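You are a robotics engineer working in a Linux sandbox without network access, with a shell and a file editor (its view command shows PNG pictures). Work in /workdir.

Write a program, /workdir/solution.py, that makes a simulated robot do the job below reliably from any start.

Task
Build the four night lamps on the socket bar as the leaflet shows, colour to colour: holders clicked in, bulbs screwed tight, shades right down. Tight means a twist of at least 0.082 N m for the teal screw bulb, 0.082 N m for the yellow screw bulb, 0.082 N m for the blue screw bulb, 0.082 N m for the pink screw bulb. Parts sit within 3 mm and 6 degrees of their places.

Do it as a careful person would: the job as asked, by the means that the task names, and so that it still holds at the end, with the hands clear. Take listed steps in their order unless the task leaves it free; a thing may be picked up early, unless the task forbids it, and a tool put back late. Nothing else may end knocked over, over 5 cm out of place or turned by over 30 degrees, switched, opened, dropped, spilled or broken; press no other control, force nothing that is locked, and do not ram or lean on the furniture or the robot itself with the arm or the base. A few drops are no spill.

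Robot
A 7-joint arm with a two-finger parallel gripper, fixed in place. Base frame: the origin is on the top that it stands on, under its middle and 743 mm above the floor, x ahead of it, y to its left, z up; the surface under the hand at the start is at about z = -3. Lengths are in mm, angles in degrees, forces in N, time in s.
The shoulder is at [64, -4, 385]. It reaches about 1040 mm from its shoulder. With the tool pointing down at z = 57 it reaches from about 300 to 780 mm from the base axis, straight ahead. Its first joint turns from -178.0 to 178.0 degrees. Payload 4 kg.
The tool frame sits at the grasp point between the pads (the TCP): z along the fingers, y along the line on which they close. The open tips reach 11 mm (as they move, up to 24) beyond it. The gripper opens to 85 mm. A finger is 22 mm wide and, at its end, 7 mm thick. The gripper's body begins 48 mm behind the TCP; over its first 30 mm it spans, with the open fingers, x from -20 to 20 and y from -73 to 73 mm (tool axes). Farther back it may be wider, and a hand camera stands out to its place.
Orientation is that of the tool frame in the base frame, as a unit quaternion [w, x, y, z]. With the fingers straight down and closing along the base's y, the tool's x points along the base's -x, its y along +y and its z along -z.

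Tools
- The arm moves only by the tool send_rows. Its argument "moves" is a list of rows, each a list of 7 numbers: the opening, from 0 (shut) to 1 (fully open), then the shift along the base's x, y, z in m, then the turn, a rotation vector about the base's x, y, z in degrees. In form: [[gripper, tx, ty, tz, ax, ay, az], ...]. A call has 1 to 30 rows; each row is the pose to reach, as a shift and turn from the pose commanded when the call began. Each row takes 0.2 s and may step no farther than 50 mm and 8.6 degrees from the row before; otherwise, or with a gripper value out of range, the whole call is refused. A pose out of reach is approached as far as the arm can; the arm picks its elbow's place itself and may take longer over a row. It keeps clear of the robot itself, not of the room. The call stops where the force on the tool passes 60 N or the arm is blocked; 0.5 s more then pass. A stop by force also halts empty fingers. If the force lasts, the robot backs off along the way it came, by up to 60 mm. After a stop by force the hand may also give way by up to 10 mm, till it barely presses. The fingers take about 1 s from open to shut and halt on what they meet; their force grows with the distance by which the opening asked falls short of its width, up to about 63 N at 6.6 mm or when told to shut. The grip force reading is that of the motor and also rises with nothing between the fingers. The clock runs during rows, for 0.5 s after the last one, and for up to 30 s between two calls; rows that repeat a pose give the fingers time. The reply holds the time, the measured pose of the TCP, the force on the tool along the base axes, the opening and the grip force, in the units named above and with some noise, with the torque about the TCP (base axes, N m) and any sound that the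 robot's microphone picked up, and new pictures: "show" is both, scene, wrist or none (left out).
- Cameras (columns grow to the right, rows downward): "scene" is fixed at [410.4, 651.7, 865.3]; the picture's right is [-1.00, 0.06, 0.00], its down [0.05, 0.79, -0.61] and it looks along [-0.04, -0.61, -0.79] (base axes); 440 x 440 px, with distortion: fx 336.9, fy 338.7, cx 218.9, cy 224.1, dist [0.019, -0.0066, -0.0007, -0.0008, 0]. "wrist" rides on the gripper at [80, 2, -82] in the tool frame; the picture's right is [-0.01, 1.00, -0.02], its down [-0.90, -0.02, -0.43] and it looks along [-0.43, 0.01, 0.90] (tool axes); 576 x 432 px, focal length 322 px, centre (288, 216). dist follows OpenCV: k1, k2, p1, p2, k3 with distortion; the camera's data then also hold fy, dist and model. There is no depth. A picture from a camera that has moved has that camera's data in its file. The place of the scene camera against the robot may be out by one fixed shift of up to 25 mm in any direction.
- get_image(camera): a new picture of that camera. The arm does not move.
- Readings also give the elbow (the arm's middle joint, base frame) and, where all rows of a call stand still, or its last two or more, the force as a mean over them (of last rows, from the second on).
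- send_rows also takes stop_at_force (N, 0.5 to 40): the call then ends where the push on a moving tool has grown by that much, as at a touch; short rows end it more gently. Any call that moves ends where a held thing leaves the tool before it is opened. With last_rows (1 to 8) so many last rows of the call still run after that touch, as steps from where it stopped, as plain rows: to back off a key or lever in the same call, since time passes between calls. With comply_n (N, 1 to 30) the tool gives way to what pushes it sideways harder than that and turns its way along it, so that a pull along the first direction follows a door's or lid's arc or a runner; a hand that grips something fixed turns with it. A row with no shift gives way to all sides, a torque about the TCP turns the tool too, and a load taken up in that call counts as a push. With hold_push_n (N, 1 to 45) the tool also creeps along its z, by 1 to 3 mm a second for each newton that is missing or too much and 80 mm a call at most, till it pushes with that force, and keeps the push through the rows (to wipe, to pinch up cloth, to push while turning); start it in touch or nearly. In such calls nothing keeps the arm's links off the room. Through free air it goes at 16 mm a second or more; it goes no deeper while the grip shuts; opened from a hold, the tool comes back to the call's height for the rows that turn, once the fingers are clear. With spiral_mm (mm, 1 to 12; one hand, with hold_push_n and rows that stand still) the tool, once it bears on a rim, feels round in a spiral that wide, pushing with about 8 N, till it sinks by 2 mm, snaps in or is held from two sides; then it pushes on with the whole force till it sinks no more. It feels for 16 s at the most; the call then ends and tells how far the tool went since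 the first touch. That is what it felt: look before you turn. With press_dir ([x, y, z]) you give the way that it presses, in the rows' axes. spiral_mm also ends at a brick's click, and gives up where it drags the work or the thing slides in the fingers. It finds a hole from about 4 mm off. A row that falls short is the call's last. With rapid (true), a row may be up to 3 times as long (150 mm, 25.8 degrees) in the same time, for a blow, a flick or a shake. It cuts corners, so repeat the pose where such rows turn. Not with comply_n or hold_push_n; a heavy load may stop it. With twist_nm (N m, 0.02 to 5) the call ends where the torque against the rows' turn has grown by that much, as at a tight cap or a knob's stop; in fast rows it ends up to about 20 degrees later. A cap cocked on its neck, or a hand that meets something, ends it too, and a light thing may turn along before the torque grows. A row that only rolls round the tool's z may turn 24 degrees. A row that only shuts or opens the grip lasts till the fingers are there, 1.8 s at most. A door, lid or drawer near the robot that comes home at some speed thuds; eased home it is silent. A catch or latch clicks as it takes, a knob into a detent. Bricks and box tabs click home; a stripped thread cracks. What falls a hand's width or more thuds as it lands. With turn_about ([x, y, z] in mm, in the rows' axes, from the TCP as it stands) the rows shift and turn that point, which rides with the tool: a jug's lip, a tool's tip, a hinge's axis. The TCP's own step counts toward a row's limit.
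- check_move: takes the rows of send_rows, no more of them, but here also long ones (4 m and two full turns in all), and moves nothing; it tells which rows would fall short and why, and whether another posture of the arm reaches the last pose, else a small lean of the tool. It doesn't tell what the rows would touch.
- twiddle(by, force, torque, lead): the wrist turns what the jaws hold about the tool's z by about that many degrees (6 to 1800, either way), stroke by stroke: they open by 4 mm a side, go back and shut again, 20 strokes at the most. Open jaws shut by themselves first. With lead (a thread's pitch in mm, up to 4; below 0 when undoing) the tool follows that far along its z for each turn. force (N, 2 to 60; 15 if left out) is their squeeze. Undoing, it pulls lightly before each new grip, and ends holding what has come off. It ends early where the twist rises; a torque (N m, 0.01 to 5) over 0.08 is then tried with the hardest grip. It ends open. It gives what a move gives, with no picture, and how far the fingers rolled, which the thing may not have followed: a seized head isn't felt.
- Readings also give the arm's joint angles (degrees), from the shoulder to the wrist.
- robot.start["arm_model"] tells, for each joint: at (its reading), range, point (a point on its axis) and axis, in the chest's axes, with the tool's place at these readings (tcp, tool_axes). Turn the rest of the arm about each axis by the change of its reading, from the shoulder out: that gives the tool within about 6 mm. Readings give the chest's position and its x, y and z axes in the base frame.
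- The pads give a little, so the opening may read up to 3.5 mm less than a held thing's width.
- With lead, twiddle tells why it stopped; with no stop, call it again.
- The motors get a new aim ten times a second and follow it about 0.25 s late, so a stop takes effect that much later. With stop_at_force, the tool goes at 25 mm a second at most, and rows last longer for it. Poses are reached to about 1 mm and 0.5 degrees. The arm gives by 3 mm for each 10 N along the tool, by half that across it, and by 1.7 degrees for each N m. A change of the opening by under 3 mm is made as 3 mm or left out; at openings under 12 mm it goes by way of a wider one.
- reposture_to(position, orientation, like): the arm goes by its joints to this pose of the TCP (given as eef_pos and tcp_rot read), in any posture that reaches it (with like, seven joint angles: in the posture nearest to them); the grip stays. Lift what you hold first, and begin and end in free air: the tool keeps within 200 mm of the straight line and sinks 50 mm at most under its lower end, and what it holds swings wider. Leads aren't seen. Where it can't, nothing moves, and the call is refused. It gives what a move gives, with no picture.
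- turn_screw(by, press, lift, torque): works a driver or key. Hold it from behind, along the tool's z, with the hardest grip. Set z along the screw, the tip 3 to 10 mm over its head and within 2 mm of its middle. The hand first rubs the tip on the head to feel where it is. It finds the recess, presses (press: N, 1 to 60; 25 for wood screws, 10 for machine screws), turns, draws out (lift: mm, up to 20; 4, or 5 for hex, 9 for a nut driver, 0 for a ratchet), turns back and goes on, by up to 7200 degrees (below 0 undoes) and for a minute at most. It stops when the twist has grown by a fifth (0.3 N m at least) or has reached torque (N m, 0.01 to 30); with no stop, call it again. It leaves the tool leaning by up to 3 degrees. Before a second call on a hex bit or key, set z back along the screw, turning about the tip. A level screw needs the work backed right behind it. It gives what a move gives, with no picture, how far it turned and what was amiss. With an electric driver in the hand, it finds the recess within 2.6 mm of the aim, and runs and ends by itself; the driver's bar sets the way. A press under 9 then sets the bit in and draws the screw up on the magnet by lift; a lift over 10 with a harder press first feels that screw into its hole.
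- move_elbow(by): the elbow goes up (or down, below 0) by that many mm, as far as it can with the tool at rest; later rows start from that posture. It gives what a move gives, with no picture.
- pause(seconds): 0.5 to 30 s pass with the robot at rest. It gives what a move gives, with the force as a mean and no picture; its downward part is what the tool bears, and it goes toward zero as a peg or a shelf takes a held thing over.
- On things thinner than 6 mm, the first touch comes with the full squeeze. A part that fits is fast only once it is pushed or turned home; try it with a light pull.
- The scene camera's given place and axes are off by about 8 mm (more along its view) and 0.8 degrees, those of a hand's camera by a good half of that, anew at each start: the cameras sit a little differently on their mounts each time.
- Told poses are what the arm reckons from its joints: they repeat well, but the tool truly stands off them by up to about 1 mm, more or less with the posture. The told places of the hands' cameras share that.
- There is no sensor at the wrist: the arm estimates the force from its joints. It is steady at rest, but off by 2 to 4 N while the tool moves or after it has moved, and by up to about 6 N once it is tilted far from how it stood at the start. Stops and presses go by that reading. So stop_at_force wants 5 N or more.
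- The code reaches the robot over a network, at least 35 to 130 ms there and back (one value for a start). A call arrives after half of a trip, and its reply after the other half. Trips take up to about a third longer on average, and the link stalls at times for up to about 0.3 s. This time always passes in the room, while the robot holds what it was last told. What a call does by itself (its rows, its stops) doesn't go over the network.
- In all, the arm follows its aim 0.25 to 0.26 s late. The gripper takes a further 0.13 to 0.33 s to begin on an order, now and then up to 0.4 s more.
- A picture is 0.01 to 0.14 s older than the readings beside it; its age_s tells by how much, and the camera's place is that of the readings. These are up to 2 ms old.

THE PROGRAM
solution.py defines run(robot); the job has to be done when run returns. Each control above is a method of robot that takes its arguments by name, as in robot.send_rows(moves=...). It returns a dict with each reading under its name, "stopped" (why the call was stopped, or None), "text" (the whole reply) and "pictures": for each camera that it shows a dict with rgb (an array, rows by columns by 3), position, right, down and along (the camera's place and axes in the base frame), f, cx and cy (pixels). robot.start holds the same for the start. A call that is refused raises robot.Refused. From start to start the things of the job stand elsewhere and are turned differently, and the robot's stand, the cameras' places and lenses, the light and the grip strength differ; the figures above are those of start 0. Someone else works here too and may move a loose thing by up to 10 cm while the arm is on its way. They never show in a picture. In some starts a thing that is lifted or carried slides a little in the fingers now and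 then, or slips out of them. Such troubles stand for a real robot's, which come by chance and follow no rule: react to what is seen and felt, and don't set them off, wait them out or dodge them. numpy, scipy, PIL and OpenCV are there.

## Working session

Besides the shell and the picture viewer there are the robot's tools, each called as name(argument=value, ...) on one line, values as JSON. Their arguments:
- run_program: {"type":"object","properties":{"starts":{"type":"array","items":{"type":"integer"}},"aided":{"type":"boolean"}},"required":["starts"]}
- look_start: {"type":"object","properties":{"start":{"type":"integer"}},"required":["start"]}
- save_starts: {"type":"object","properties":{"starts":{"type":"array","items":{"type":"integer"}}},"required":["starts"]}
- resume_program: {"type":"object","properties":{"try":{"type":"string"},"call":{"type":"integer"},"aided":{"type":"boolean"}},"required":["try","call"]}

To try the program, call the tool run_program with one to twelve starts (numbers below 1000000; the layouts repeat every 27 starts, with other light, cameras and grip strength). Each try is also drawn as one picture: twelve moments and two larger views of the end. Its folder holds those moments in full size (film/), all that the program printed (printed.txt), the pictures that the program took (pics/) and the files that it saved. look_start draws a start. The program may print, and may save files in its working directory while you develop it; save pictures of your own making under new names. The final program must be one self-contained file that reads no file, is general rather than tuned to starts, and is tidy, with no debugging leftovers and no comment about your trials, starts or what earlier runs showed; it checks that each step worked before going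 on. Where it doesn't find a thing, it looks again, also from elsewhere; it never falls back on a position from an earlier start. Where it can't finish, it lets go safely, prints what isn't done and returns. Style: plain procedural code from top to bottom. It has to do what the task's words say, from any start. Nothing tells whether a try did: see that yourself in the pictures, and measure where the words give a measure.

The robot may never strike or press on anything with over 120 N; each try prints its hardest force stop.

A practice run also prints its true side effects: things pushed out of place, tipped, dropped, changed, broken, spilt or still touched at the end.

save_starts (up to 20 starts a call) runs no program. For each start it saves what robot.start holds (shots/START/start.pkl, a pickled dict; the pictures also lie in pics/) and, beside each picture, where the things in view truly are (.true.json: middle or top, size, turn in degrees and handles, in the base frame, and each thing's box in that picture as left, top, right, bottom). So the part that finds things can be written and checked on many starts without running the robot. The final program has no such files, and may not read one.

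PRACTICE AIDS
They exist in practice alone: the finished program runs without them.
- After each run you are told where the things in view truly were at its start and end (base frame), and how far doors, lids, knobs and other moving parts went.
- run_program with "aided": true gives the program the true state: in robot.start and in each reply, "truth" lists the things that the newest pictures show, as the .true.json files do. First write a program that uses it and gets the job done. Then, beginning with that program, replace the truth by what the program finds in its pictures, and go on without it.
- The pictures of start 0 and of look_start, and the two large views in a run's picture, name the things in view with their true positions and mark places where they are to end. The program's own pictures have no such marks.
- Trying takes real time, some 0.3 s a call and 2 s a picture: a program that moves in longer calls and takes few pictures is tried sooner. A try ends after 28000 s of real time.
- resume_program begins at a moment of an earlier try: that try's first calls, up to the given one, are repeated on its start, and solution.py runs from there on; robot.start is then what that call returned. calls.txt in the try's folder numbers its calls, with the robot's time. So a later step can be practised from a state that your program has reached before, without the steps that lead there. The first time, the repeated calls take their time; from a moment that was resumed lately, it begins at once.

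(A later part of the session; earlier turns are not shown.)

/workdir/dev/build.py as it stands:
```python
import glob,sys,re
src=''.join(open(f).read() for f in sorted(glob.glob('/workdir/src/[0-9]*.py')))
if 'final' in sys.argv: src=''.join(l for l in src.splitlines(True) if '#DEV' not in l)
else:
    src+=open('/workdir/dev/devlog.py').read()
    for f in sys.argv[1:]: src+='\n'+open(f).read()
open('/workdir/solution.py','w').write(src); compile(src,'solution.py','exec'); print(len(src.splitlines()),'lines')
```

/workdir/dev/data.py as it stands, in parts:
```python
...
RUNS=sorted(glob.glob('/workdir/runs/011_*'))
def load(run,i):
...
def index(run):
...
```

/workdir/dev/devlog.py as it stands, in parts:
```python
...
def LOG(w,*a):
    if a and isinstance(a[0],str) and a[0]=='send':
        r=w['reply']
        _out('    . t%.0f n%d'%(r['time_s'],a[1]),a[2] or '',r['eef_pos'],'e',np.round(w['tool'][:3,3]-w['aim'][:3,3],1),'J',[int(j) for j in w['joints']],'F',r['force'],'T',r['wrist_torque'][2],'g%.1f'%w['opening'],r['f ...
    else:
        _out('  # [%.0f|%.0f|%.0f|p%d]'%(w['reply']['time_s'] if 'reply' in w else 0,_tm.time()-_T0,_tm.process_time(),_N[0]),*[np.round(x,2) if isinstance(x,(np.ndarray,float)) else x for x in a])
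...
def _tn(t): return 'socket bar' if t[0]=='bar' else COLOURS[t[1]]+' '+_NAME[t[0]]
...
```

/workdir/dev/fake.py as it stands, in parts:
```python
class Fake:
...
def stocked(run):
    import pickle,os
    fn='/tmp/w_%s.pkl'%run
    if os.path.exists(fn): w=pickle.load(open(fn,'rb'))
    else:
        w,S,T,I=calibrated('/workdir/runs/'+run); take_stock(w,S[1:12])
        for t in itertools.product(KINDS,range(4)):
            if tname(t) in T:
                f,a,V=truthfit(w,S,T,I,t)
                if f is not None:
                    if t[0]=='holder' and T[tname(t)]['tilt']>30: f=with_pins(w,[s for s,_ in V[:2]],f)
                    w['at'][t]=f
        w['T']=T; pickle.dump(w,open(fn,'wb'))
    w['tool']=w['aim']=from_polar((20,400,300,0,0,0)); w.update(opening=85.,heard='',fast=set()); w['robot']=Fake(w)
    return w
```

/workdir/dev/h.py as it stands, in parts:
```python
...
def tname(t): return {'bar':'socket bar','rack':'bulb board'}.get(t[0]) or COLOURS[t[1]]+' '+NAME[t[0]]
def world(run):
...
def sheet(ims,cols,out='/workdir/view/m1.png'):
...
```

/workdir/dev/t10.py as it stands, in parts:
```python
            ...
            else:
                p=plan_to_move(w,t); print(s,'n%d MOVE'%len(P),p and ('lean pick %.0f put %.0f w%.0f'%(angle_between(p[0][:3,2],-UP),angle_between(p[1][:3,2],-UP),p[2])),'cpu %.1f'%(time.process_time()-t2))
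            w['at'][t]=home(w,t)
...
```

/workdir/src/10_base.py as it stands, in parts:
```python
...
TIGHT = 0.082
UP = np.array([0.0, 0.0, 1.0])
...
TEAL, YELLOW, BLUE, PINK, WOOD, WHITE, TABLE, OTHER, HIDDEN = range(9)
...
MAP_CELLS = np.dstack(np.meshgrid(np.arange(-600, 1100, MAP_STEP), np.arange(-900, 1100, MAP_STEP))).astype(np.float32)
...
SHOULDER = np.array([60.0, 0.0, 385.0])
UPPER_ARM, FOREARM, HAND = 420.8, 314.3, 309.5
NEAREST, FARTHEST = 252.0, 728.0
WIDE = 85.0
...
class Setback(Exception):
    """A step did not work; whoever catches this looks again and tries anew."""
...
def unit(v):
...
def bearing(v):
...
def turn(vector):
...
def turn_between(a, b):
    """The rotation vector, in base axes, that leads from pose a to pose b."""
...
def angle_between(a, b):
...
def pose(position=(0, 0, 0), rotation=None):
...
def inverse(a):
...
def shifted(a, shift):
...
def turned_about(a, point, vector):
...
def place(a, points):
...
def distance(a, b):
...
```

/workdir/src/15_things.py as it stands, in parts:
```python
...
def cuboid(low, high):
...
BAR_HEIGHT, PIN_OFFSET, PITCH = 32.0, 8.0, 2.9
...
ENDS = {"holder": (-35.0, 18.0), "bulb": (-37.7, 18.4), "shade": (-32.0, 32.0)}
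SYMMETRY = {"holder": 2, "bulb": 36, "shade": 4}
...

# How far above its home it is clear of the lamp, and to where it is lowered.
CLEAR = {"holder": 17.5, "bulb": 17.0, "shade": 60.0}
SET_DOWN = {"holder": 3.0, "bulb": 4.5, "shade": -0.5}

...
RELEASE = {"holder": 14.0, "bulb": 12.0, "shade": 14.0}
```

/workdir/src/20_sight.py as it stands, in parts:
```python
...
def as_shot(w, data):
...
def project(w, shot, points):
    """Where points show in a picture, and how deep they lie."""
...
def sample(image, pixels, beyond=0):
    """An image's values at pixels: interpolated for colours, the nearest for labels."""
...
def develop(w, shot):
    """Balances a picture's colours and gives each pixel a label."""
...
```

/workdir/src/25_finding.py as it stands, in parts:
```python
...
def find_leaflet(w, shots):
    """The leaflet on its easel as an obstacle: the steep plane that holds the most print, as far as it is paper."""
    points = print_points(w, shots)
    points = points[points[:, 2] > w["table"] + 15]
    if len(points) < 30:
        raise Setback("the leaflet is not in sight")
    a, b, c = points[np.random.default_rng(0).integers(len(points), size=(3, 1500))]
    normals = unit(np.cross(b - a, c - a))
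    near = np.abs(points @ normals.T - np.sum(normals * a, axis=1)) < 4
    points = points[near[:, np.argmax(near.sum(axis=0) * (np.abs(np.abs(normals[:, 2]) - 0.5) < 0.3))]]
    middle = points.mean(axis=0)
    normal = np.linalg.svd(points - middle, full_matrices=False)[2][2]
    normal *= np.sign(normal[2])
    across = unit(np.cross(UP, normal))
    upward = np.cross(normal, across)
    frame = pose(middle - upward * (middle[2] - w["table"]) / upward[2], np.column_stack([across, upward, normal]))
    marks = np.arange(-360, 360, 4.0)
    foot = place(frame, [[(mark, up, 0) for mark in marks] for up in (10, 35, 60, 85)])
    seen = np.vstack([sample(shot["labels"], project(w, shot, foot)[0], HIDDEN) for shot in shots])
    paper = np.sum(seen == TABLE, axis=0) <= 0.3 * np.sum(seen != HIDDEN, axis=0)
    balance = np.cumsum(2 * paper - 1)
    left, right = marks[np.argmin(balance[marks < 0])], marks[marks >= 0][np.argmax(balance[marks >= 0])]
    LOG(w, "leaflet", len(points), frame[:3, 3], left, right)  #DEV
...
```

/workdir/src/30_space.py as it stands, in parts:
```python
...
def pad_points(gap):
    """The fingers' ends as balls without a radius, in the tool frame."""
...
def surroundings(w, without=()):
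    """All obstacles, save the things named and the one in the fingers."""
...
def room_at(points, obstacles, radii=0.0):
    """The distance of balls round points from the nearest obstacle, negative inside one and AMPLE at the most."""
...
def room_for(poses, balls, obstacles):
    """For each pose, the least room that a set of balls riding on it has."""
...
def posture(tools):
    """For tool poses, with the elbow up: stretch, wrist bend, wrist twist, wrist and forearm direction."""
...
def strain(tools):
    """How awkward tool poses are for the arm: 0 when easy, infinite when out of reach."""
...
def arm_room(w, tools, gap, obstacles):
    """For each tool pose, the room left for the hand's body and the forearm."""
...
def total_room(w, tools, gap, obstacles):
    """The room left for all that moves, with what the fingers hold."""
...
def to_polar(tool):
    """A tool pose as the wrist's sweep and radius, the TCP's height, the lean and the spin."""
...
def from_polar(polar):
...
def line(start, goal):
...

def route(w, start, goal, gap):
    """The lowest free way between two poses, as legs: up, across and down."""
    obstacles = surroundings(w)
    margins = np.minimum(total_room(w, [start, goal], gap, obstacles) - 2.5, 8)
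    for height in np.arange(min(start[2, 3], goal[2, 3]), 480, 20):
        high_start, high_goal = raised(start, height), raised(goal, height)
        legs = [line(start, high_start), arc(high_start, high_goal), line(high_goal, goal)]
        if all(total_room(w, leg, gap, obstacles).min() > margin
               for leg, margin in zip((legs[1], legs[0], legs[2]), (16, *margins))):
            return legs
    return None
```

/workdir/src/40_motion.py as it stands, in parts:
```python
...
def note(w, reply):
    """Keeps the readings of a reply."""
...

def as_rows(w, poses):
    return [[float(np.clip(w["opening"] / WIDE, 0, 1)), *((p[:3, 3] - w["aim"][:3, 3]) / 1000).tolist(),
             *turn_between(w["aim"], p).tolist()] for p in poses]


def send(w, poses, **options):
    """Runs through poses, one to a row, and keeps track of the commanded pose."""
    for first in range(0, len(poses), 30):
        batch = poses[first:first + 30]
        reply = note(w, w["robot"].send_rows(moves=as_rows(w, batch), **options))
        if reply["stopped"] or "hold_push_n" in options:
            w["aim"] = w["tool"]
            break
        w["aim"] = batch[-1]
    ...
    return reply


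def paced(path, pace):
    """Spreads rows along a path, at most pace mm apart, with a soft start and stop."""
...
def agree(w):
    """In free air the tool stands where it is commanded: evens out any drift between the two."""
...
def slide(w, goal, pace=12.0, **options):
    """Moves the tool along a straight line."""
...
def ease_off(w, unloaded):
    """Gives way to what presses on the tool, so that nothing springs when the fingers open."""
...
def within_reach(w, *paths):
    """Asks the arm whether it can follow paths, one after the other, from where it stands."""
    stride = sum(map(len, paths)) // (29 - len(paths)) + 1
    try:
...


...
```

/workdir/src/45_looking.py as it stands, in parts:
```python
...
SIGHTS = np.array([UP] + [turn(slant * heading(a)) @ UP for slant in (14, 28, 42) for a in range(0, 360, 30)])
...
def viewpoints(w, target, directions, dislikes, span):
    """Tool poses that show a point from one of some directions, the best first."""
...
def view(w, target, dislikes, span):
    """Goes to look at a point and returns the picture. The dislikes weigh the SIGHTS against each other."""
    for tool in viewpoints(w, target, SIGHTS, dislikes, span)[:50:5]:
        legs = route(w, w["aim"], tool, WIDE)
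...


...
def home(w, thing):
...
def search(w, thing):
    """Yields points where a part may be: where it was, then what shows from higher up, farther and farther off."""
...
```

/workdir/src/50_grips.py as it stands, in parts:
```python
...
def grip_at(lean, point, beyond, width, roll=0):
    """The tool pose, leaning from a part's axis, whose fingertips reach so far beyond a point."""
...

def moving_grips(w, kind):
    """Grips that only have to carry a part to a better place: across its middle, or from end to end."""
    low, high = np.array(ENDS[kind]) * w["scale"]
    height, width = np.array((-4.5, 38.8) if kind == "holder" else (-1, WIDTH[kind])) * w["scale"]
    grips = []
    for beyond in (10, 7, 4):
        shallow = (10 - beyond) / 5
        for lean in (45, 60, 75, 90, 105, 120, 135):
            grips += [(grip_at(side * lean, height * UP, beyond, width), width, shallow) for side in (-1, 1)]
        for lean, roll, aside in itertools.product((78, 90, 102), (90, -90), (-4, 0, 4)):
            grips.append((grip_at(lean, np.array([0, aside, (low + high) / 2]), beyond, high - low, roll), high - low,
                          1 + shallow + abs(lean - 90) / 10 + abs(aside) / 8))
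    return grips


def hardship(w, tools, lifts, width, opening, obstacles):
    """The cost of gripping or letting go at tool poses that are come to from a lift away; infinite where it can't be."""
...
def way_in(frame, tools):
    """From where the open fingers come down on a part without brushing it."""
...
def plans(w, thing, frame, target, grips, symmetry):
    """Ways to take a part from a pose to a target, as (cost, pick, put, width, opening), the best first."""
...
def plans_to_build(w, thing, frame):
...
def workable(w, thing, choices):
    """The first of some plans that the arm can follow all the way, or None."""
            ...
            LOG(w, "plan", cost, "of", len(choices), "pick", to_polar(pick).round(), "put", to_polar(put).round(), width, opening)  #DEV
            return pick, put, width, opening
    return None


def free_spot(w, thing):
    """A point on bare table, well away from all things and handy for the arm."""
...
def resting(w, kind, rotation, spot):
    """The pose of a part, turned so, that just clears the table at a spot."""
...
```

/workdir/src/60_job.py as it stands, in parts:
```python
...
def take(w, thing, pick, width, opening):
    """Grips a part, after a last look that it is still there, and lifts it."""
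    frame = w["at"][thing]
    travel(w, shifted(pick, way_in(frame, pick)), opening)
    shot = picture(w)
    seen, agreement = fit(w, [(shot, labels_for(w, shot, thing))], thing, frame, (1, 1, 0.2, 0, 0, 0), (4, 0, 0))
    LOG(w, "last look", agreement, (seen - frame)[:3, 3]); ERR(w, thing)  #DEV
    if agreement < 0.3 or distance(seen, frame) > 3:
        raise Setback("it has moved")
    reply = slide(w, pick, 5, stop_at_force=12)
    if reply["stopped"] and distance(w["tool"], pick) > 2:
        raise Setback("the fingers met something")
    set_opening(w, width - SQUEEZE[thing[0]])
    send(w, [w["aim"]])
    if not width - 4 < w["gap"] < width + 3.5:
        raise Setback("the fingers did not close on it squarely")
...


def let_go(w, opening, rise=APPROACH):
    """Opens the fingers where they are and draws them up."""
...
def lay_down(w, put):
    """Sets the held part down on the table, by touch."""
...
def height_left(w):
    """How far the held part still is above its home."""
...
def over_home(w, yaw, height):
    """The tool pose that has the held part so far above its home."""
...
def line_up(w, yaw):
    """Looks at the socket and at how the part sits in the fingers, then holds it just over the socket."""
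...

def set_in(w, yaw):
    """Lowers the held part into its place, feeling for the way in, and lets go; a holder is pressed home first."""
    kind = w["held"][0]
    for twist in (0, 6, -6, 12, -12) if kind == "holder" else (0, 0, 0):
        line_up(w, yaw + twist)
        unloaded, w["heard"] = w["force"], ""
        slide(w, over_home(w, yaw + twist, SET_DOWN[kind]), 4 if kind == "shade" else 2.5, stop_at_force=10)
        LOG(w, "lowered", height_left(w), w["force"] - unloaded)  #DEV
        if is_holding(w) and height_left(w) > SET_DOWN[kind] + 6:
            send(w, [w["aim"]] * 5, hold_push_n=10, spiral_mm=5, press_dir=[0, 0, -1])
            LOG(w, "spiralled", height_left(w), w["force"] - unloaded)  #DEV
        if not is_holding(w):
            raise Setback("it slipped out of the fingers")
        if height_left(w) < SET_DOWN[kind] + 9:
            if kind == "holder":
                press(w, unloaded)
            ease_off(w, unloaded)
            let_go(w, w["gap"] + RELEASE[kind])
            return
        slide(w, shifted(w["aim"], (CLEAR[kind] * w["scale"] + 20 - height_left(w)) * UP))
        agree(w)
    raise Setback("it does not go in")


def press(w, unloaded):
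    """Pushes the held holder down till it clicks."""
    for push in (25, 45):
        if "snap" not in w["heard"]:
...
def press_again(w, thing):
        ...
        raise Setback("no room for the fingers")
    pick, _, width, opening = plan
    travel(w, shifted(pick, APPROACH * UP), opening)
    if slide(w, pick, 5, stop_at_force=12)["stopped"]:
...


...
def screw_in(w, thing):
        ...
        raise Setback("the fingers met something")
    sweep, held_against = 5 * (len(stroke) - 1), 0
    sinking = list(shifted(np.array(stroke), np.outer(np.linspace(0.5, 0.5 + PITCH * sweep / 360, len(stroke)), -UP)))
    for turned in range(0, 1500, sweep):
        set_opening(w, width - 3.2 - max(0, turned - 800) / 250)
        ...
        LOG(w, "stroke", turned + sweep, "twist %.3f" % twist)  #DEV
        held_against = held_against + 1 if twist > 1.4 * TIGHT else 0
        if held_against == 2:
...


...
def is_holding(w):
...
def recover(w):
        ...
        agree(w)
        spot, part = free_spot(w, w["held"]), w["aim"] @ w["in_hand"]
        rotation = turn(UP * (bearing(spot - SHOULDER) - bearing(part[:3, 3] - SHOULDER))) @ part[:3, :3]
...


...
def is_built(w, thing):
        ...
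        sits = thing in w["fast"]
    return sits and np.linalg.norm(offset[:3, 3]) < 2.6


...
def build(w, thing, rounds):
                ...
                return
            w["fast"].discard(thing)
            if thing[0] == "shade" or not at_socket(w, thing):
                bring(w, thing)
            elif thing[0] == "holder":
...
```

View /workdir/view/m1.png

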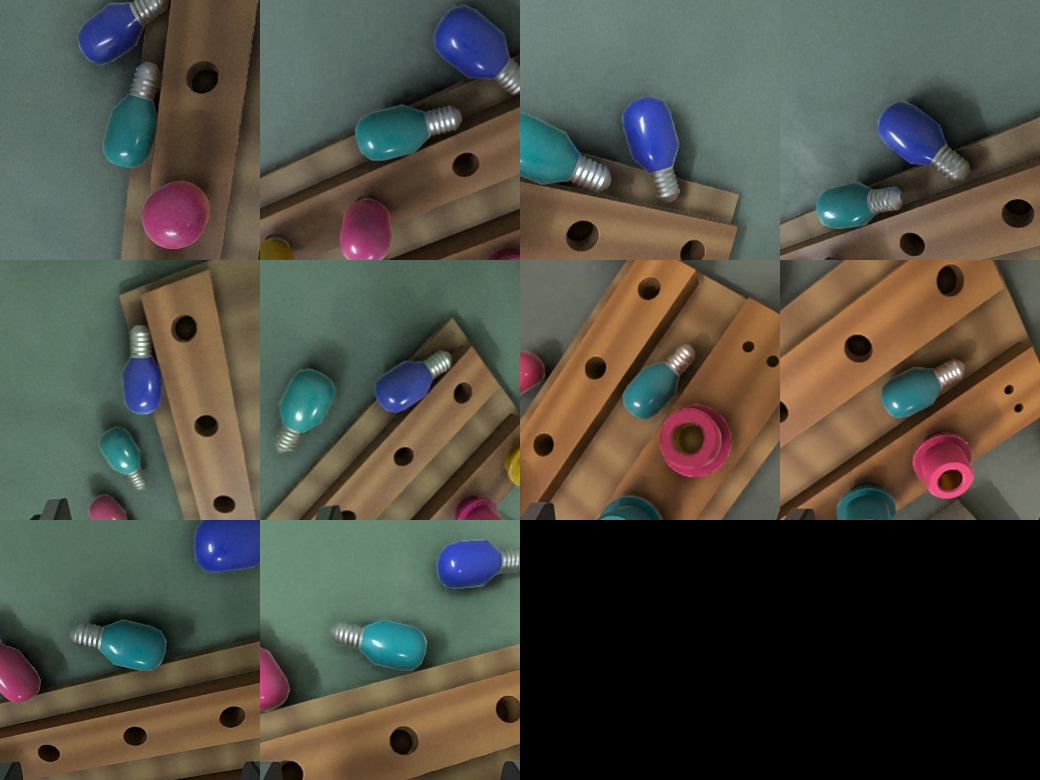

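```bash
cd /workdir; cat > /tmp/a.py <<'EOF'
exec(open('/workdir/dev/h.py').read()); exec(open('/workdir/dev/fake.py').read())
for run,t in (('31',('bulb',0)),('31',('bulb',2)),('36',('bulb',2)),('39',('bulb',0)),('45',('bulb',0)),('51',('bulb',3)),('52',('holder',1)),('52',('bulb',0))):
    w=stocked('011_start'+run)
    if t[0]=='bulb':
        for c in range(4): w['at']['holder',c]=home(w,('holder',c))
    f=w['at'][t]; ob=surroundings(w,[t]); G=moving_grips(w,t[0]); spot=free_spot(w,t)
    turns=np.array([pose(rotation=turn(UP*a)) for a in range(0,360,10)])
    print(run,t,'spot',spot,[len(plans_to_build(w,t,resting(w,t[0],turn(UP*a)@turn((0,90,0)),spot))) for a in range(0,360,45)])
    for width in {g[1] for g in G}:
        P=f@(turns@np.array([g[0] for g in G if g[1]==width])[:,None]).reshape(-1,4,4)
        s=strain(P)+strain(shifted(P,45*UP)); ok=np.isfinite(s)&(arm_room(w,P,width+9,ob)>4)
        pr=np.minimum(room_for(P,pad_points(width),ob),room_for(P,pad_points(width+9),ob))
        print('   ',width,np.isfinite(s).sum(),ok.sum(),pr[ok].max() if ok.any() else None, (pr[ok]>1.2).sum())
EOF
python3 /tmp/a.py
```

```text
31 ('bulb', 0) spot [215.   420.    -0.99] [755, 290, 290, 786, 305, 442, 651, 786]
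    27.91677743266445 500 28 -7.234591877416904 0
    60.23581592201829 363 36 0.12836241651002211 0
31 ('bulb', 2) spot [215.   420.    -0.99] [631, 206, 206, 655, 284, 392, 547, 655]
    27.91677743266445 345 20 -0.593319351370269 0
    60.23581592201829 502 63 -5.9177940152257875 0
36 ('bulb', 2) spot [180.   340.    -3.07] [213, 72, 151, 287, 95, 9, 23, 336]
    25.261187504855826 503 112 -4.867669373213916 0
    54.50586996240045 375 133 -0.8087815910029921 0
39 ('bulb', 0) spot [ 470.   -315.     -2.82] [0, 44, 141, 171, 85, 318, 256, 14]
    24.04584423823588 480 156 -5.693473436339126 0
    51.88353314480895 475 221 0.7079853441727124 0
45 ('bulb', 0) spot [165.   435.    -4.18] [313, 254, 152, 192, 84, 84, 91, 395]
    24.76427386023182 496 52 -1.4839163194504152 0
    53.433683213807896 371 90 0.5404310140880284 0
51 ('bulb', 3) spot [ 475.   -210.     -7.58] [0, 36, 63, 208, 80, 324, 324, 8]
    57.58527087938502 294 107 7.7223352196214705 23
    26.688360835365607 384 89 4.807824151204414 6
52 ('holder', 1) spot [ 525.   -110.     -8.14] [0, 0, 0, 29, 1, 57, 57, 9]
    40.92753964103536 241 0 None 0
    55.90617528285758 480 48 -6.657044623170464 0
52 ('bulb', 0) spot [ 525.   -110.     -8.14] [0, 0, 28, 311, 104, 387, 387, 11]
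    59.176159120156804 316 135 7.52044320068228 23
    27.425670893477303 290 84 5.710208205220766 10
```

```bash
cd /workdir; cat > /tmp/a.py <<'EOF'
exec(open('/workdir/dev/h.py').read()); exec(open('/workdir/dev/fake.py').read())
ims=[]
for run,t in (('51',('bulb',3)),('52',('bulb',0)),('52',('holder',1))):
    w=stocked('011_start'+run); f=w['at'][t]; spot=free_spot(w,t); print(run,t,w['table edge'].round().tolist(),[ (o[0][:3,3].round(),o[1].round()) for o in w['fixtures'][1:4]],w['T']['night lamp leaflet'])
    laid=resting(w,t[0],turn(UP*225)@turn((0,90,0)),spot)
    P=plans(w,t,f,laid,moving_grips(w,t[0]),SYMMETRY[t[0]]); print(len(P))
    for p in P[:3]: print(p[0],to_polar(p[1]),to_polar(p[2]),route(w,w['aim'],shifted(p[1],45*UP),p[4]) is None,route(w,shifted(p[1],45*UP),shifted(p[2],70*UP),p[3]) is None)
I=index('runs/011_start52')
for i in [1,2,3]+I.get(tname(t),[])[:1]:
    d=load('runs/011_start52',i); s=as_shot(w,d['cam']); im=d['cam']['rgb'].copy(); L=w['leaflet']
    px=project(w,s,place(L[0],cuboid(-L[1]+(0,120,0),L[1])))[0]
    for a in range(8):
        for b in (1,2,4): cv2.line(im,np.int32(px[a]),np.int32(px[a^b]),(255,0,0))
    ims.append(im)
sheet(ims,2)
EOF
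python3 /tmp/a.py
```

```text
51 ('bulb', 3) [[-226.0, -315.0], [585.0, -446.0], [785.0, 792.0], [-25.0, 923.0]] [(array([556., 179.,  42.]), array([225., 227.,  89.])), (array([934., 133., 950.]), array([ 248., 2000., 1050.])), (array([ 420., 1107.,  950.]), array([ 248., 2000., 1050.]))] {'name': 'night lamp leaflet', 'centre': [531.0, 182.0, 130.0], 'size': [439.0, 201.0, 277.0], 'yaw': -98.0, 'tilt': 0, 'foot_top_z': [-8.0, 269.0]}
38
3.1754766060395747 [  67.45  705.96   25.15   -2.34  -11.54 -101.56] [-24.22 411.48  26.52  -3.55  -9.35  69.22] False True
3.196872314397872 [  67.45  705.96   25.15   -2.34  -11.54 -101.56] [-26.72 465.43  26.83   0.     0.    71.72] False True
3.211606815639781 [  67.45  705.96   25.15   -2.34  -11.54 -101.56] [-28.7  520.08  26.52   2.81   9.6   73.7 ] False True
52 ('bulb', 0) [[-329.0, 823.0], [-131.0, -414.0], [679.0, -284.0], [480.0, 953.0]] [(array([473., 361.,  59.]), array([265., 258., 105.])), (array([  35., 1138.,  950.]), array([ 248., 2000., 1050.])), (array([829., 375., 950.]), array([ 248., 2000., 1050.]))] {'name': 'night lamp leaflet', 'centre': [428.0, 307.0, 129.0], 'size': [433.0, 198.0, 273.0], 'yaw': -79.0, 'tilt': 0, 'foot_top_z': [-8.0, 265.0]}
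175
2.4894687732752843 [ 83.62 703.81  22.1    0.79  -9.89 -91.33] [ -9.23 431.24  23.33  -5.85  -8.11  54.23] False True
2.5006889103143357 [ 83.62 703.81  22.1    0.79  -9.89 -91.33] [-13.2  478.39  23.59   0.     0.    58.2 ] False True
2.5794115947436715 [ 83.62 703.3   25.05   0.79  -9.89 -91.32] [ -9.19 430.81  26.28  -5.85  -8.11  54.19] False True
52 ('holder', 1) [[-329.0, 823.0], [-131.0, -414.0], [679.0, -284.0], [480.0, 953.0]] [(array([473., 361.,  59.]), array([265., 258., 105.])), (array([  35., 1138.,  950.]), array([ 248., 2000., 1050.])), (array([829., 375., 950.]), array([ 248., 2000., 1050.]))] {'name': 'night lamp leaflet', 'centre': [428.0, 307.0, 129.0], 'size': [433.0, 198.0, 273.0], 'yaw': -79.0, 'tilt': 0, 'foot_top_z': [-8.0, 265.0]}
0
```

View /workdir/view/m1.png

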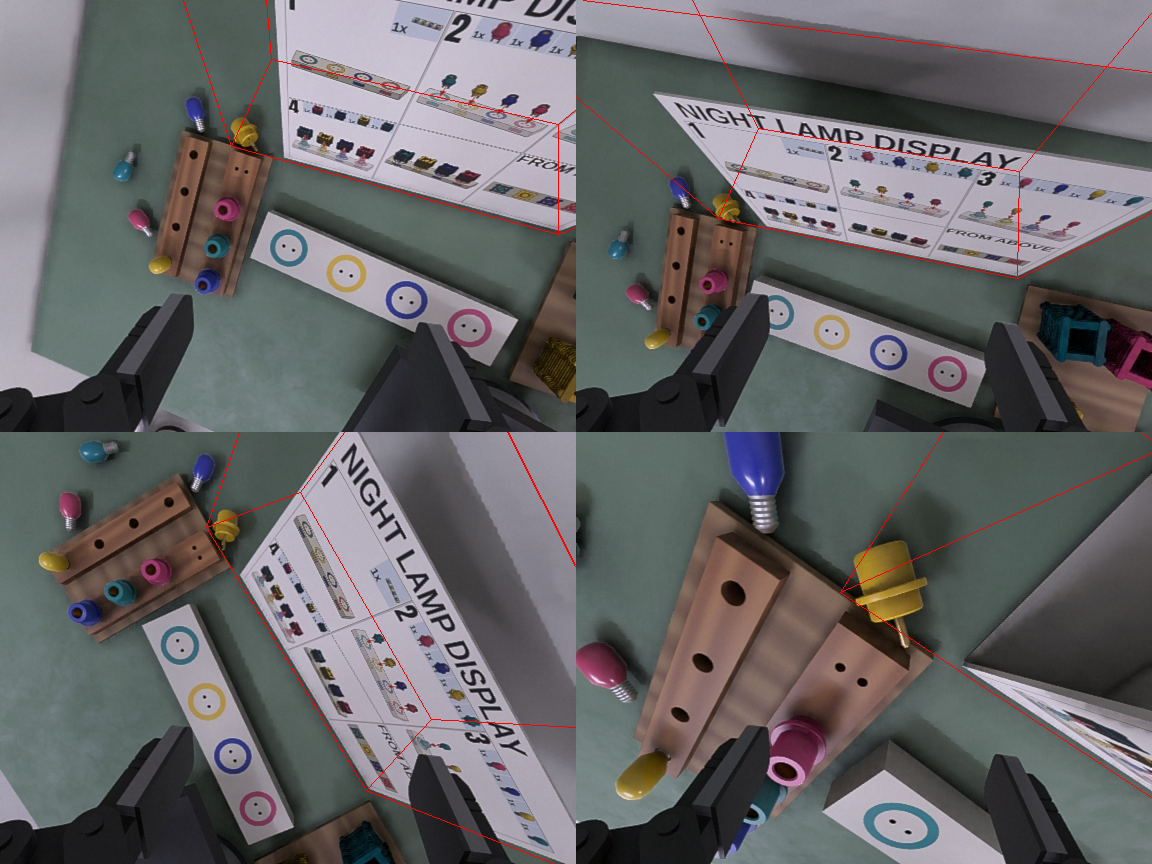

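```bash
cd /workdir; cat > /tmp/a.py <<'EOF'
exec(open('/workdir/dev/h.py').read()); exec(open('/workdir/dev/fake.py').read())
ims=[]
for run in RUNS:
    w=stocked(run.split('/')[-1]); _,S,T,I=world(run); sh=[develop(w,s) for s in S[1:12]]
    L=w['leaflet']; fr=L[0]@pose((0,120-L[1][1],L[1][2]-2))
    x=T['night lamp leaflet']; c=place(inverse(fr),x['centre'])[0]
    marks=np.arange(-360,360,4.0); ups=np.arange(8,130,6.)
    foot=place(fr,[[(m,u,0) for m in marks] for u in ups])
    rgb=np.array([sample(s['rgb'],project(w,s,foot)[0]) for s in sh]); lab=np.array([sample(s['labels'],project(w,s,foot)[0],HIDDEN) for s in sh])
    seen=lab!=HIDDEN
    pale=np.where(seen,rgb.min(axis=3),np.nan)
    dark=np.nanmedian(np.where(seen[...,None],rgb,np.nan),axis=0)
    im=np.uint8(np.clip(np.nan_to_num(dark)*200,0,255))[::-1]
    grey=(rgb.min(axis=3)>0.9*rgb.max(axis=3))&(lab!=TABLE)&seen&(rgb.min(axis=3)>0.35)
    rows=[np.sum(m,axis=(0,1))/np.maximum(1,seen.sum(axis=(0,1))) for m in (lab==TABLE,lab==WHITE,grey)]
    g=np.zeros((25,len(marks),3),np.uint8)
    for r,col in zip(rows,((0,255,0),(255,255,255),(255,0,0))): g[np.int32(24-24*r),np.arange(len(marks))]=col
    for e in (-1,1): g[:,int(np.clip((c+e*x['size'][0]/2+360)/4,0,179))]=(0,100,255)
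    ims.append(cv2.resize(np.vstack([im,g]),None,fx=3,fy=3,interpolation=cv2.INTER_NEAREST))
sheet(ims,2)
EOF
python3 /tmp/a.py 2>/dev/null
```

```text
(no output)
```

View /workdir/view/m1.png

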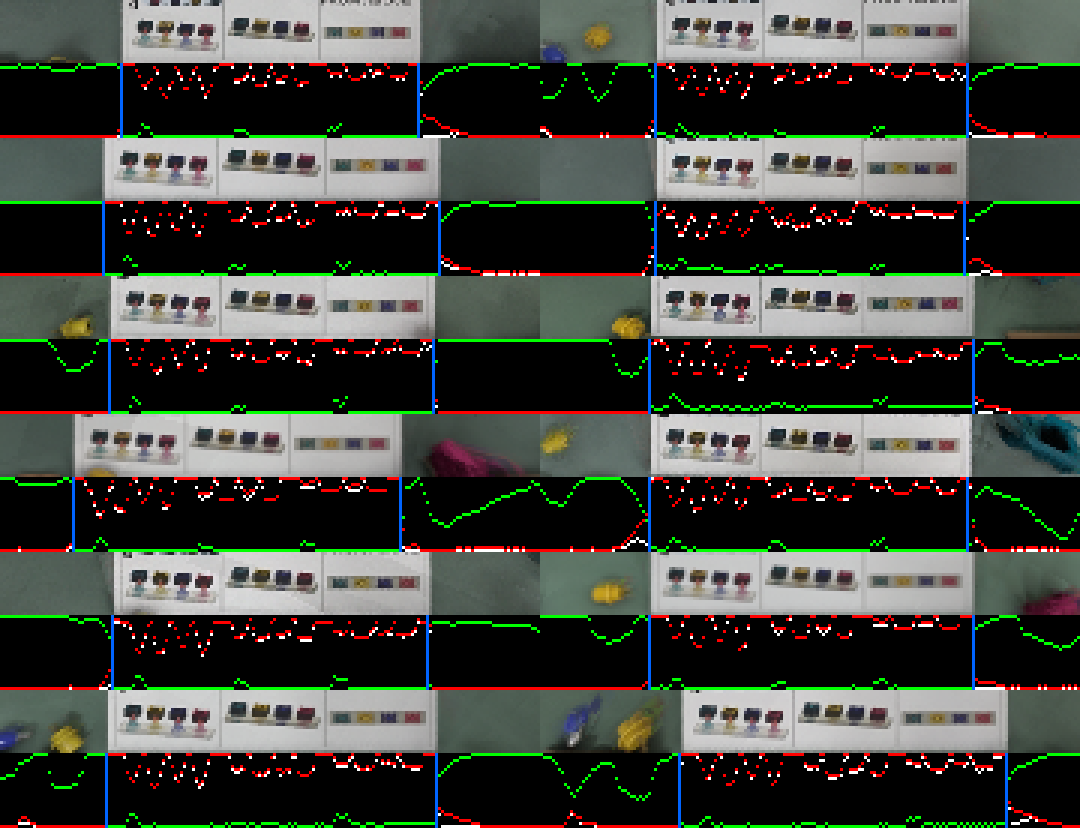

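```bash
cd /workdir; cat > dev/ed.py <<'EOF'
import re,glob
def rep(old,new,count=1):
    hits=[f for f in sorted(glob.glob('/workdir/src/*.py')) if old in open(f).read()]
    assert len(hits)==1,(len(hits),old[:70]); s=open(hits[0]).read(); assert count==0 or s.count(old)==count,(s.count(old),old[:70])
    open(hits[0],'w').write(s.replace(old,new))
def fn(name,new):
    for f in sorted(glob.glob('/workdir/src/*.py')):
        s=open(f).read(); m=re.search(r'^def %s\(.*?\n\n\n'%name,s+'\n\n\n',re.S|re.M)
        if m:
            new=new.strip('\n'); open(f,'w').write((s[:m.start()]+(new+'\n\n\n' if new else '')+s[m.end():]).rstrip('\n')+'\n\n\n'); return
    raise KeyError(name)
EOF
cat > /tmp/e.py <<'EOF'
exec(open('/workdir/dev/ed.py').read())
rep('''for up in (10, 35, 60, 85)])''','''for up in range(8, 130, 6)])''')
rep('''    paper = np.sum(seen == TABLE, axis=0) <= 0.3 * np.sum(seen != HIDDEN, axis=0)
    balance = np.cumsum(2 * paper - 1)
''','''    paper = np.sum(seen == WHITE, axis=0) / np.maximum(np.sum(seen != HIDDEN, axis=0), 1)
    balance = np.cumsum(paper - 0.45 * np.median(paper[np.abs(marks) < 60]))
''')
fn('raised','''
def raised(tool, height, radius=np.inf):
    """The pose lifted to a height and drawn in to a radius, as far as the arm allows it."""
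    polar = to_polar(tool)
    if height <= polar[2] and radius >= polar[1]:
        return tool
    polar[2] = max(polar[2], height)
    rise = polar[2] - HAND * tool[2, 2] - SHOULDER[2]
    polar[1] = np.clip(min(polar[1], radius), np.sqrt(max((NEAREST + 1) ** 2 - rise ** 2, 0)),
                       np.sqrt((FARTHEST - 1) ** 2 - rise ** 2))
    return from_polar(polar)
''')
fn('route','''
def route(w, start, goal, gap):
    """The lowest free way between two poses, as legs: up, in, across, out and down."""
    obstacles = surroundings(w)
    margins = np.minimum(total_room(w, [start, goal], gap, obstacles) - 2.5, 8)
    for height, radius in itertools.product(np.arange(min(start[2, 3], goal[2, 3]), 480, 20), (np.inf, 440, 320)):
        corners = [raised(start, height), raised(start, height, radius), raised(goal, height, radius), raised(goal, height)]
        up, down, across = line(start, corners[0]), line(corners[-1], goal), list(map(arc, corners, corners[1:]))
        if all(total_room(w, leg, gap, obstacles).min() > margin
               for leg, margin in zip((sum(across, []), up, down), (16, *margins))):
            return [up, *across, down]
    return None


def arm_at(w, joints):
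    """The tool pose at some joint angles, with a point on each joint's axis and that axis."""
    model, frame, points, axes = w["robot"].start["arm_model"], w["chest"], [], []
    for point, axis, change in zip(np.array(model["point"]), np.array(model["axis"]), joints - model["at"]):
        points.append(place(frame, point))
        axes.append(frame[:3, :3] @ axis)
        frame = frame @ turned_about(np.eye(4), point, axis * change)
    return frame @ pose(model["tcp"], np.transpose(model["tool_axes"])), np.array(points), np.array(axes)


def links_keep_clear(w, path):
    """Whether upper arm and forearm keep off the fixtures along a path, if the joints move as little as they can."""
    joints, links = np.array(w["joints"], float), []
    for goal in np.repeat(path, 2, axis=0):
        tool, points, axes = arm_at(w, joints)
        slopes = np.hstack([np.cross(axes, tool[:3, 3] - points) / 1000, axes])
        miss = np.append((goal - tool)[:3, 3] / 1000, np.radians(turn_between(tool, goal)))
        joints += np.degrees(slopes @ np.linalg.solve(slopes.T @ slopes + 1e-4 * np.eye(6), miss))
        links.append(np.vstack([np.linspace(points[2], points[3], 4), np.linspace(points[3], points[5], 7)]))
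    room = room_at(np.array(links), w["fixtures"], 48).min(axis=1)
    return room.min() > min(5, room[0] - 3)
''')
fn('as_rows','''
def as_rows(w, poses):
    rows, before = [], np.zeros(3)
    for goal in poses:
        vector = turn_between(w["aim"], goal)
        before = min((vector, vector - 360 * unit(vector)), key=lambda choice: np.linalg.norm(choice - before))
        rows.append([float(np.clip(w["opening"] / WIDE, 0, 1)), *((goal - w["aim"])[:3, 3] / 1000).tolist(), *before.tolist()])
    return rows
''')
rep('''    stride = sum(map(len, paths))''','''    if not links_keep_clear(w, [tool for path in paths for tool in path]):
        LOG(w, "links not clear")  #DEV
        return False
    stride = sum(map(len, paths))''')
open('/workdir/src/40_motion.py','a').write('''def straighten(w):
    """The elbow drifts aside as the tool moves about: brings it up again, and unwinds the wrist."""
    if abs(w["joints"][2]) > 30:
        note(w, w["robot"].move_elbow(by=300))
        LOG(w, "elbow", w["joints"], distance(w["aim"], w["tool"]))  #DEV
    if abs(w["joints"][2]) > 50 or abs(w["joints"][4]) > 125:
        high = raised(w["aim"], w["table"] + 350, 320)
        legs, sweep = route(w, w["aim"], high, w["gap"]), np.clip(to_polar(high)[0], -60, 50)
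        if legs and not send(w, [row for leg in legs for row in paced(leg, 42)] + [high])["stopped"]:
            rest = from_polar((sweep, 320, high[2, 3], 0, -20, 0))
            try:
                note(w, w["robot"].reposture_to(
                    position=rest[:3, 3].tolist(), like=[float(sweep), 5, 0, 115, 0, 40, 0],
                    orientation=np.roll(Rotation.from_matrix(rest[:3, :3]).as_quat(), 1).tolist()))
            except w["robot"].Refused:
                import traceback; LOG(w, traceback.format_exc()[-200:])  #DEV
                print("The arm keeps its posture.")
            LOG(w, "reposture", w["joints"])  #DEV
        w["aim"] = w["tool"]


''')
rep('''    for tool in viewpoints(w, target, SIGHTS, dislikes, span)[:50:5]:''','''    straighten(w)
    for tool in viewpoints(w, target, SIGHTS, dislikes, span)[:50:5]:''')
rep('''    frame = w["at"][thing]
    plan = workable(w, thing, plans_to_build(w, thing, frame))
    direct = plan is not None
    plan = plan or plan_to_move(w, thing)
    if not plan:
        raise Setback("there is no way to grip it")
    pick, put, width, opening = plan
    take(w, thing, pick, width, opening)
    if direct:
        set_in(w, bearing((inverse(home(w, thing)) @ put @ w["in_hand"])[:3, 0]))
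    else:
        lay_down(w, put)
''','''    direct = workable(w, thing, plans_to_build(w, thing, w["at"][thing]))
    detour = None if direct and direct[0] < 5 else plan_to_move(w, thing, direct[0] - 2.5 if direct else np.inf)
    if not direct and not detour:
        raise Setback("there is no way to grip it")
    _, pick, put, width, opening = detour or direct
    take(w, thing, pick, width, opening)
    if detour:
        lay_down(w, put)
    else:
        set_in(w, bearing((inverse(home(w, thing)) @ put @ w["in_hand"])[:3, 0]))
''')
rep("    pick, _, width, opening = plan\n","    _, pick, _, width, opening = plan\n")
rep("            return pick, put, width, opening\n","            return cost, pick, put, width, opening\n")
rep('''            w["fast"].discard(thing)
''','''            w["fast"].discard(thing)
            straighten(w)
''')
rep('''    w["aim"] = w["tool"]
    w["mount"]''','''    w["aim"], w["chest"] = w["tool"], pose(robot.start["chest position"], np.transpose(robot.start["chest axes"]))
    w["mount"]''')
fn('free_spot','''
def free_spots(w, thing):
    """Yields a few points on bare table, well away from all things and handy for the arm."""
    points = np.dstack([MAP_CELLS, np.full(MAP_CELLS.shape[:2], w["table"])])
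    room = np.minimum(w["bare"], 130)
    for other, frame in w["at"].items():
        if other != thing:
            room = np.minimum(room, np.linalg.norm(MAP_CELLS - frame[:2, 3], axis=2) - 35)
    outward = (points - SHOULDER).transpose(2, 0, 1)
    worth = (room - 0.5 * np.abs(np.hypot(outward[0], outward[1]) - 450) - 3 * np.maximum(0, np.abs(bearing(outward)) - 70)
             - 0.3 * np.abs(bearing(outward) - to_polar(w["aim"])[0]) - 500 * (room < 45))
    for _ in range(3):
        spot = points[np.unravel_index(np.argmax(worth), worth.shape)]
        yield spot
        worth -= 300 * (np.linalg.norm(points - spot, axis=2) < 110)
''')
rep('''spot, part = free_spot(w, w["held"]),''','''spot, part = next(free_spots(w, w["held"])),''')
fn('plan_to_move','''
def plan_to_move(w, thing, limit):
    """A plan that lays a part down in the open, so that building it in from there costs less than a limit."""
    kind, frame = thing[0], w["at"][thing]
    grips = [grip for grip in moving_grips(w, kind) if np.isfinite(taking(w, thing, frame, [grip])[1]).any()]
    for spot in free_spots(w, thing) if grips else ():
        layings, choices = [], []
        for azimuth, roll in itertools.product(range(0, 360, 45), (0, 45, 90, 135) if kind == "holder" else (0,)):
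            rotation = turn(UP * azimuth) @ turn((0, 105 if kind == "holder" else 90, 0)) @ turn(UP * roll)
            laid = resting(w, kind, rotation, spot)
            layings += [(plan[0], laid) for plan in plans_to_build(w, thing, laid)[:1] if plan[0] < limit]
        for cost, laid in sorted(layings, key=lambda laying: laying[0])[:10]:
            choices += [(cost + plan[0], *plan[1:]) for plan in plans(w, thing, frame, laid, grips, SYMMETRY[kind])]
        plan = workable(w, thing, sorted(choices, key=lambda plan: plan[0]))
        if plan:
            return plan
    return None
''')
fn('moving_grips','''
def moving_grips(w, kind):
    """Grips that only have to carry a part to a better place: across its middle, or from end to end."""
    low, high = np.array(ENDS[kind]) * w["scale"]
    waists = {"holder": ((-4.5, 38.8), (12, 28.8)), "bulb": ((-1, 26), (8, 26), (-11, 26))}[kind]
    grips = []
    for beyond, cost in ((10, 0), (6, 0.7), (3, 2)):
        for (height, width), lean, side in itertools.product(np.array(waists) * w["scale"], range(45, 136, 15), (-1, 1)):
            grips.append((grip_at(side * lean, height * UP, beyond, width), width, cost + abs(height + 3) / 12))
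        for lean, roll, aside in itertools.product((78, 90, 102), (80, 90, 100, -80, -90, -100), (-6, -3, 0, 3, 6)):
            grip = grip_at(lean, (low + high) / 2 * UP, beyond + 1, high - low, roll) @ pose((aside, 0, 0))
            grips.append((grip, high - low, 1 + cost + (abs(lean - 90) + abs(abs(roll) - 90) + abs(aside)) / 8))
    return grips
''')
fn('plans','''
def taking(w, thing, frame, grips):
    """For grips of one width, each turned all round a part: tool poses in its frame, their costs and openings."""
    count, width = 4 if thing[0] == "shade" else 36, grips[0][1]
    turns = np.array([pose(rotation=turn(UP * a)) for a in np.arange(count) * 360 / count])
    holds = (turns @ np.array([grip for grip, _, _ in grips])[:, None]).reshape(-1, 4, 4)
    picks, obstacles, plays = frame @ holds, surroundings(w, [thing]), np.array([18, 10, 5])
    costs = np.array([hardship(w, picks, way_in(frame, picks), width, width + play, obstacles) + (18 / play - 1)
                      for play in plays])
    return holds, costs.min(axis=0).reshape(-1, count) + [[cost] for _, _, cost in grips], width + plays[costs.argmin(axis=0)]


def plans(w, thing, frame, target, grips, symmetry):
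    """Ways to take a part from a pose to a target, as (cost, pick, put, width, opening), the best first."""
    result = []
    for width in {width for _, width, _ in grips}:
        holds, costs, openings = taking(w, thing, frame, [grip for grip in grips if grip[1] == width])
        picks, puts, count = frame @ holds, target @ holds, costs.shape[1]
        putting, needed = np.full(len(puts), np.inf), np.repeat(np.isfinite(costs).any(axis=1), count)
        putting[needed] = hardship(w, puts[needed], 70 * UP, width, width + RELEASE[thing[0]], surroundings(w, [thing]))
        for steps in range(0, count, count // symmetry):
            partners = np.roll(np.arange(len(puts)).reshape(-1, count), steps, axis=1).ravel()
            totals = costs.ravel() + putting[partners] + np.linalg.norm((picks - puts[partners])[:, :3, :3], axis=(1, 2)) / 6
            result += [(totals[i], picks[i], puts[partners[i]], width, openings[i]) for i in np.flatnonzero(np.isfinite(totals))]
    return sorted(result, key=lambda plan: plan[0])
''')
rep('''SET_DOWN = {"holder": 3.0, "bulb": 4.5, "shade": -0.5}''','''INSIDE = {"holder": 15.6, "bulb": 11.5, "shade": 8.0}
SET_DOWN = {"holder": 3.0, "bulb": 5.0, "shade": 2.5}''')
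rep("it is clear of the lamp, and to where it is lowered.","it is clear of the lamp, has found its way in, and is lowered to at first.")
fn('set_in','''
def set_in(w, yaw):
    """Lowers the held part into its place, feeling for the way in, and lets go; a holder is pressed home first."""
    kind = w["held"][0]
    inside = INSIDE[kind] * w["scale"]
    for twist in (0, 6, -6, 12, -12) if kind == "holder" else (0, 0, 0):
        line_up(w, yaw + twist)
        unloaded, w["heard"] = w["force"], ""
        slide(w, over_home(w, yaw + twist, SET_DOWN[kind]), 4 if kind == "shade" else 2.5, stop_at_force=10)
        LOG(w, "lowered", height_left(w), w["force"] - unloaded)  #DEV
        if is_holding(w) and height_left(w) > inside:
            send(w, [w["aim"]] * 5, hold_push_n=12, spiral_mm=4, press_dir=[0, 0, -1])
            LOG(w, "spiralled", height_left(w), w["force"] - unloaded)  #DEV
        if not is_holding(w):
            raise Setback("it slipped out of the fingers")
        if height_left(w) < inside:
            if kind == "holder":
                press(w, unloaded)
            elif kind == "shade":
                slide(w, over_home(w, yaw, -0.5), 1.5)
            ease_off(w, unloaded)
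            let_go(w, w["gap"] + RELEASE[kind])
            return
        slide(w, shifted(w["aim"], (CLEAR[kind] * w["scale"] + 20 - height_left(w)) * UP))
        agree(w)
    raise Setback("it does not go in")
''')
rep('''    sweep, held_against = 5 * (len(stroke) - 1), 0
''','''    sweep, held_against = 5 * (len(stroke) - 1), 0
    thread_left = 360 * (w["at"][thing][2, 3] - axis[2] - 1) / (PITCH * w["scale"])
''')
rep("if twist > 1.4 * TIGHT else 0","if twist > 1.4 * TIGHT and turned + sweep > thread_left else 0")
rep("    return sits and np.linalg.norm(offset[:3, 3]) < 2.6","    return sits and np.linalg.norm(offset[:3, 3]) < (2.0 if thing[0] == \"shade\" else 2.6)")
EOF
python3 /tmp/e.py
python3 - <<'EOF'
s=open('/workdir/dev/fake.py').read()
s=s.replace("w['robot']=Fake(w)","w['robot']=Fake(w); S=pickle.load(open('/workdir/shots/5/start.pkl','rb')); w['robot'].start=S; w['chest']=pose(S['chest position'],np.transpose(S['chest axes'])); w['joints']=[20,18,0,103,0,59,0]")
open('/workdir/dev/fake.py','w').write(s)
s=open('/workdir/dev/t10.py').read()
s=s.replace("p[2])","p[3])").replace("p[1][","p[2][").replace("p[0][:3","p[1][:3").replace("plan_to_move(w,t)","plan_to_move(w,t,np.inf)").replace("'n%d MOVE'%len(P),","'n%d MOVE'%len(P),p and round(p[0],1),")
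open('/workdir/dev/t10.py','w').write(s)
s=open('/workdir/dev/devlog.py').read()
s=s.replace("r.get('heard') or '',r['stopped'] or '')","r.get('heard') or '',(r['stopped'] or '')[:60],_inhand(w))")
s+='''def _inhand(w):
    t=w['held']
    for x in (w['reply'].get('truth') or []) if t else []:
        if x['name']==_tn(t) and 'size' in x:
            f=w['tool']@w['in_hand']; return 'IH %s t%.0f/%d'%(np.round((x['centre']-place(f,(0,0,-_OFF[t[0]]*w['scale'])))@w['tool'][:3,:3],1),angle_between(f[:3,2],UP),x['tilt'])
    return ''
'''
open('/workdir/dev/devlog.py','w').write(s)
EOF
rm /tmp/w_*.pkl; (python3 dev/t10.py 31 32 36 39 42 45 > /tmp/o1 2>&1 & python3 dev/t10.py 46 47 48 50 51 52 > /tmp/o2 2>&1; wait); cat /tmp/o1 /tmp/o2 | grep -v "strokes\| n[1-9][0-9]* c"
```

```text
== 31
blue holder    [372. 448.  18.] r582 tilt105 rack[  47. -169.   19.] n0 MOVE 5.5 lean pick 15 put 18 w42 cpu 14.2
teal bulb      [584. 471.  22.] r750 tilt 90 rack[-81.   1.  23.] n0 MOVE 12.0 lean pick 12 put 12 w60 cpu 5.3
blue bulb      [647. 461.  13.] r794 tilt 96 rack[-106.   60.   14.] n0 MOVE 7.5 lean pick 11 put 15 w28 cpu 5.4
== 32
yellow holder  [675. 202.  17.] r704 tilt105 rack[ 20. 192.  18.] n0 MOVE 6.6 lean pick 4 put 15 w54 cpu 11.9
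pink bulb      [552. 436.  13.] r703 tilt 91 rack[-116.  -35.   13.] n0 MOVE 5.7 lean pick 6 put 10 w26 cpu 7.7
== 36
teal bulb      [426. 604.   9.] r739 tilt 92 rack[-110.   19.   13.] n0 MOVE 6.1 lean pick 13 put 15 w25 cpu 9.6
blue bulb      [466. 563.  18.] r731 tilt 88 rack[-75.  63.  22.] n0 MOVE 9.0 lean pick 3 put 0 w55 cpu 5.1
pink bulb      [373. 644.  10.] r744 tilt 90 rack[-142.  -40.   13.] n0 MOVE 6.1 lean pick 4 put 0 w55 cpu 9.0
== 39
yellow holder  [459. 292.  14.] r544 tilt105 rack[ 96. 110.  17.] n0 MOVE 7.6 lean pick 12 put 20 w49 cpu 16.4
teal bulb      [407. 403.  17.] r573 tilt 86 rack[-2. 36. 20.] n0 MOVE 7.2 lean pick 6 put 0 w52 cpu 6.3
blue bulb      [500. 477.  10.] r691 tilt 96 rack[-93. 113.  12.] n0 MOVE 5.9 lean pick 7 put 0 w24 cpu 6.4
pink bulb      [384. 499.   9.] r630 tilt 90 rack[-92.  -6.  12.] n0 MOVE 5.6 lean pick 11 put 0 w24 cpu 6.1
== 42
teal bulb      [779.  81.   6.] r783 tilt 89 rack[-132.   70.   14.] n0 MOVE 4.7 lean pick 16 put 15 w26 cpu 11.1
pink bulb      [675. 138.  15.] r689 tilt 89 rack[-76. -34.  23.] n0 MOVE 6.1 lean pick 3 put 0 w56 cpu 6.1
== 45
yellow holder  [552. 396.  13.] r680 tilt105 rack[ 63. 151.  17.] n0 MOVE 9.8 lean pick 17 put 18 w50 cpu 6.8
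teal bulb      [484. 574.   7.] r751 tilt 90 rack[-92.  42.  12.] n0 MOVE 7.8 lean pick 11 put 10 w53 cpu 5.1
blue bulb      [548. 596.   7.] r809 tilt 87 rack[-129.   99.   11.] n0 MOVE 7.1 lean pick 12 put 10 w25 cpu 5.8
== 46
yellow holder  [601.  11.  13.] r601 tilt106 rack[127. 121.  19.] n0 MOVE 6.0 lean pick 14 put 18 w42 cpu 7.4
blue holder    [446. 286.  13.] r530 tilt106 rack[  31. -180.   19.] n0 MOVE 5.3 lean pick 9 put 14 w42 cpu 14.4
teal bulb      [678. 263.   9.] r727 tilt 89 rack[-109.    5.   15.] n0 MOVE 4.1 lean pick 5 put 0 w28 cpu 7.9
blue bulb      [734. 225.   8.] r767 tilt 92 rack[-119.   72.   14.] n0 MOVE 4.7 lean pick 11 put 10 w61 cpu 11.2
== 47
== 48
blue bulb      [652. -91.  12.] r659 tilt 96 rack[ -8. 116.  22.] n0 MOVE 4.7 lean pick 8 put 0 w57 cpu 14.4
== 50
yellow holder  [669. 168.  10.] r690 tilt105 rack[ 34. 190.  19.] n0 MOVE 6.7 lean pick 2 put 19 w39 cpu 11.9
teal bulb      [621. 371.   5.] r724 tilt 87 rack[-103.   32.   13.] n0 MOVE 4.9 lean pick 5 put 10 w56 cpu 8.5
pink bulb      [630. 470.   5.] r786 tilt 93 rack[-188.  -18.   13.] n0 MOVE 4.9 lean pick 11 put 10 w56 cpu 8.3
== 51
yellow holder  [482. 466.  12.] r671 tilt105 rack[ 53. 153.  19.] n0 MOVE 7.3 lean pick 16 put 20 w40 cpu 9.2
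blue bulb      [497. 555.   6.] r745 tilt 90 rack[-36. 153.  14.] n0 MOVE 5.1 lean pick 6 put 20 w58 cpu 8.3
pink bulb      [368. 708.   6.] r798 tilt 90 rack[-167.    1.   13.] n0 MOVE 5.4 lean pick 22 put 10 w58 cpu 5.9
== 52
yellow holder  [297. 575.  11.] r648 tilt105 rack[ 29. 159.  19.] n0 MOVE 7.1 lean pick 3 put 10 w30 cpu 8.8
teal bulb      [139. 756.   5.] r768 tilt 89 rack[-174.   31.   13.] n0 MOVE 4.7 lean pick 10 put 10 w27 cpu 6.1
blue bulb      [295. 672.   5.] r734 tilt 90 rack[-67. 172.  13.] n0 MOVE 5.5 lean pick 10 put 10 w27 cpu 5.4
pink bulb      [ 70. 694.   5.] r698 tilt 89 rack[-124.  -46.   14.] n0 MOVE 5.0 lean pick 2 put 0 w27 cpu 5.5
```

```bash
cd /workdir; python3 dev/build.py
```

```text
1598 lines
```

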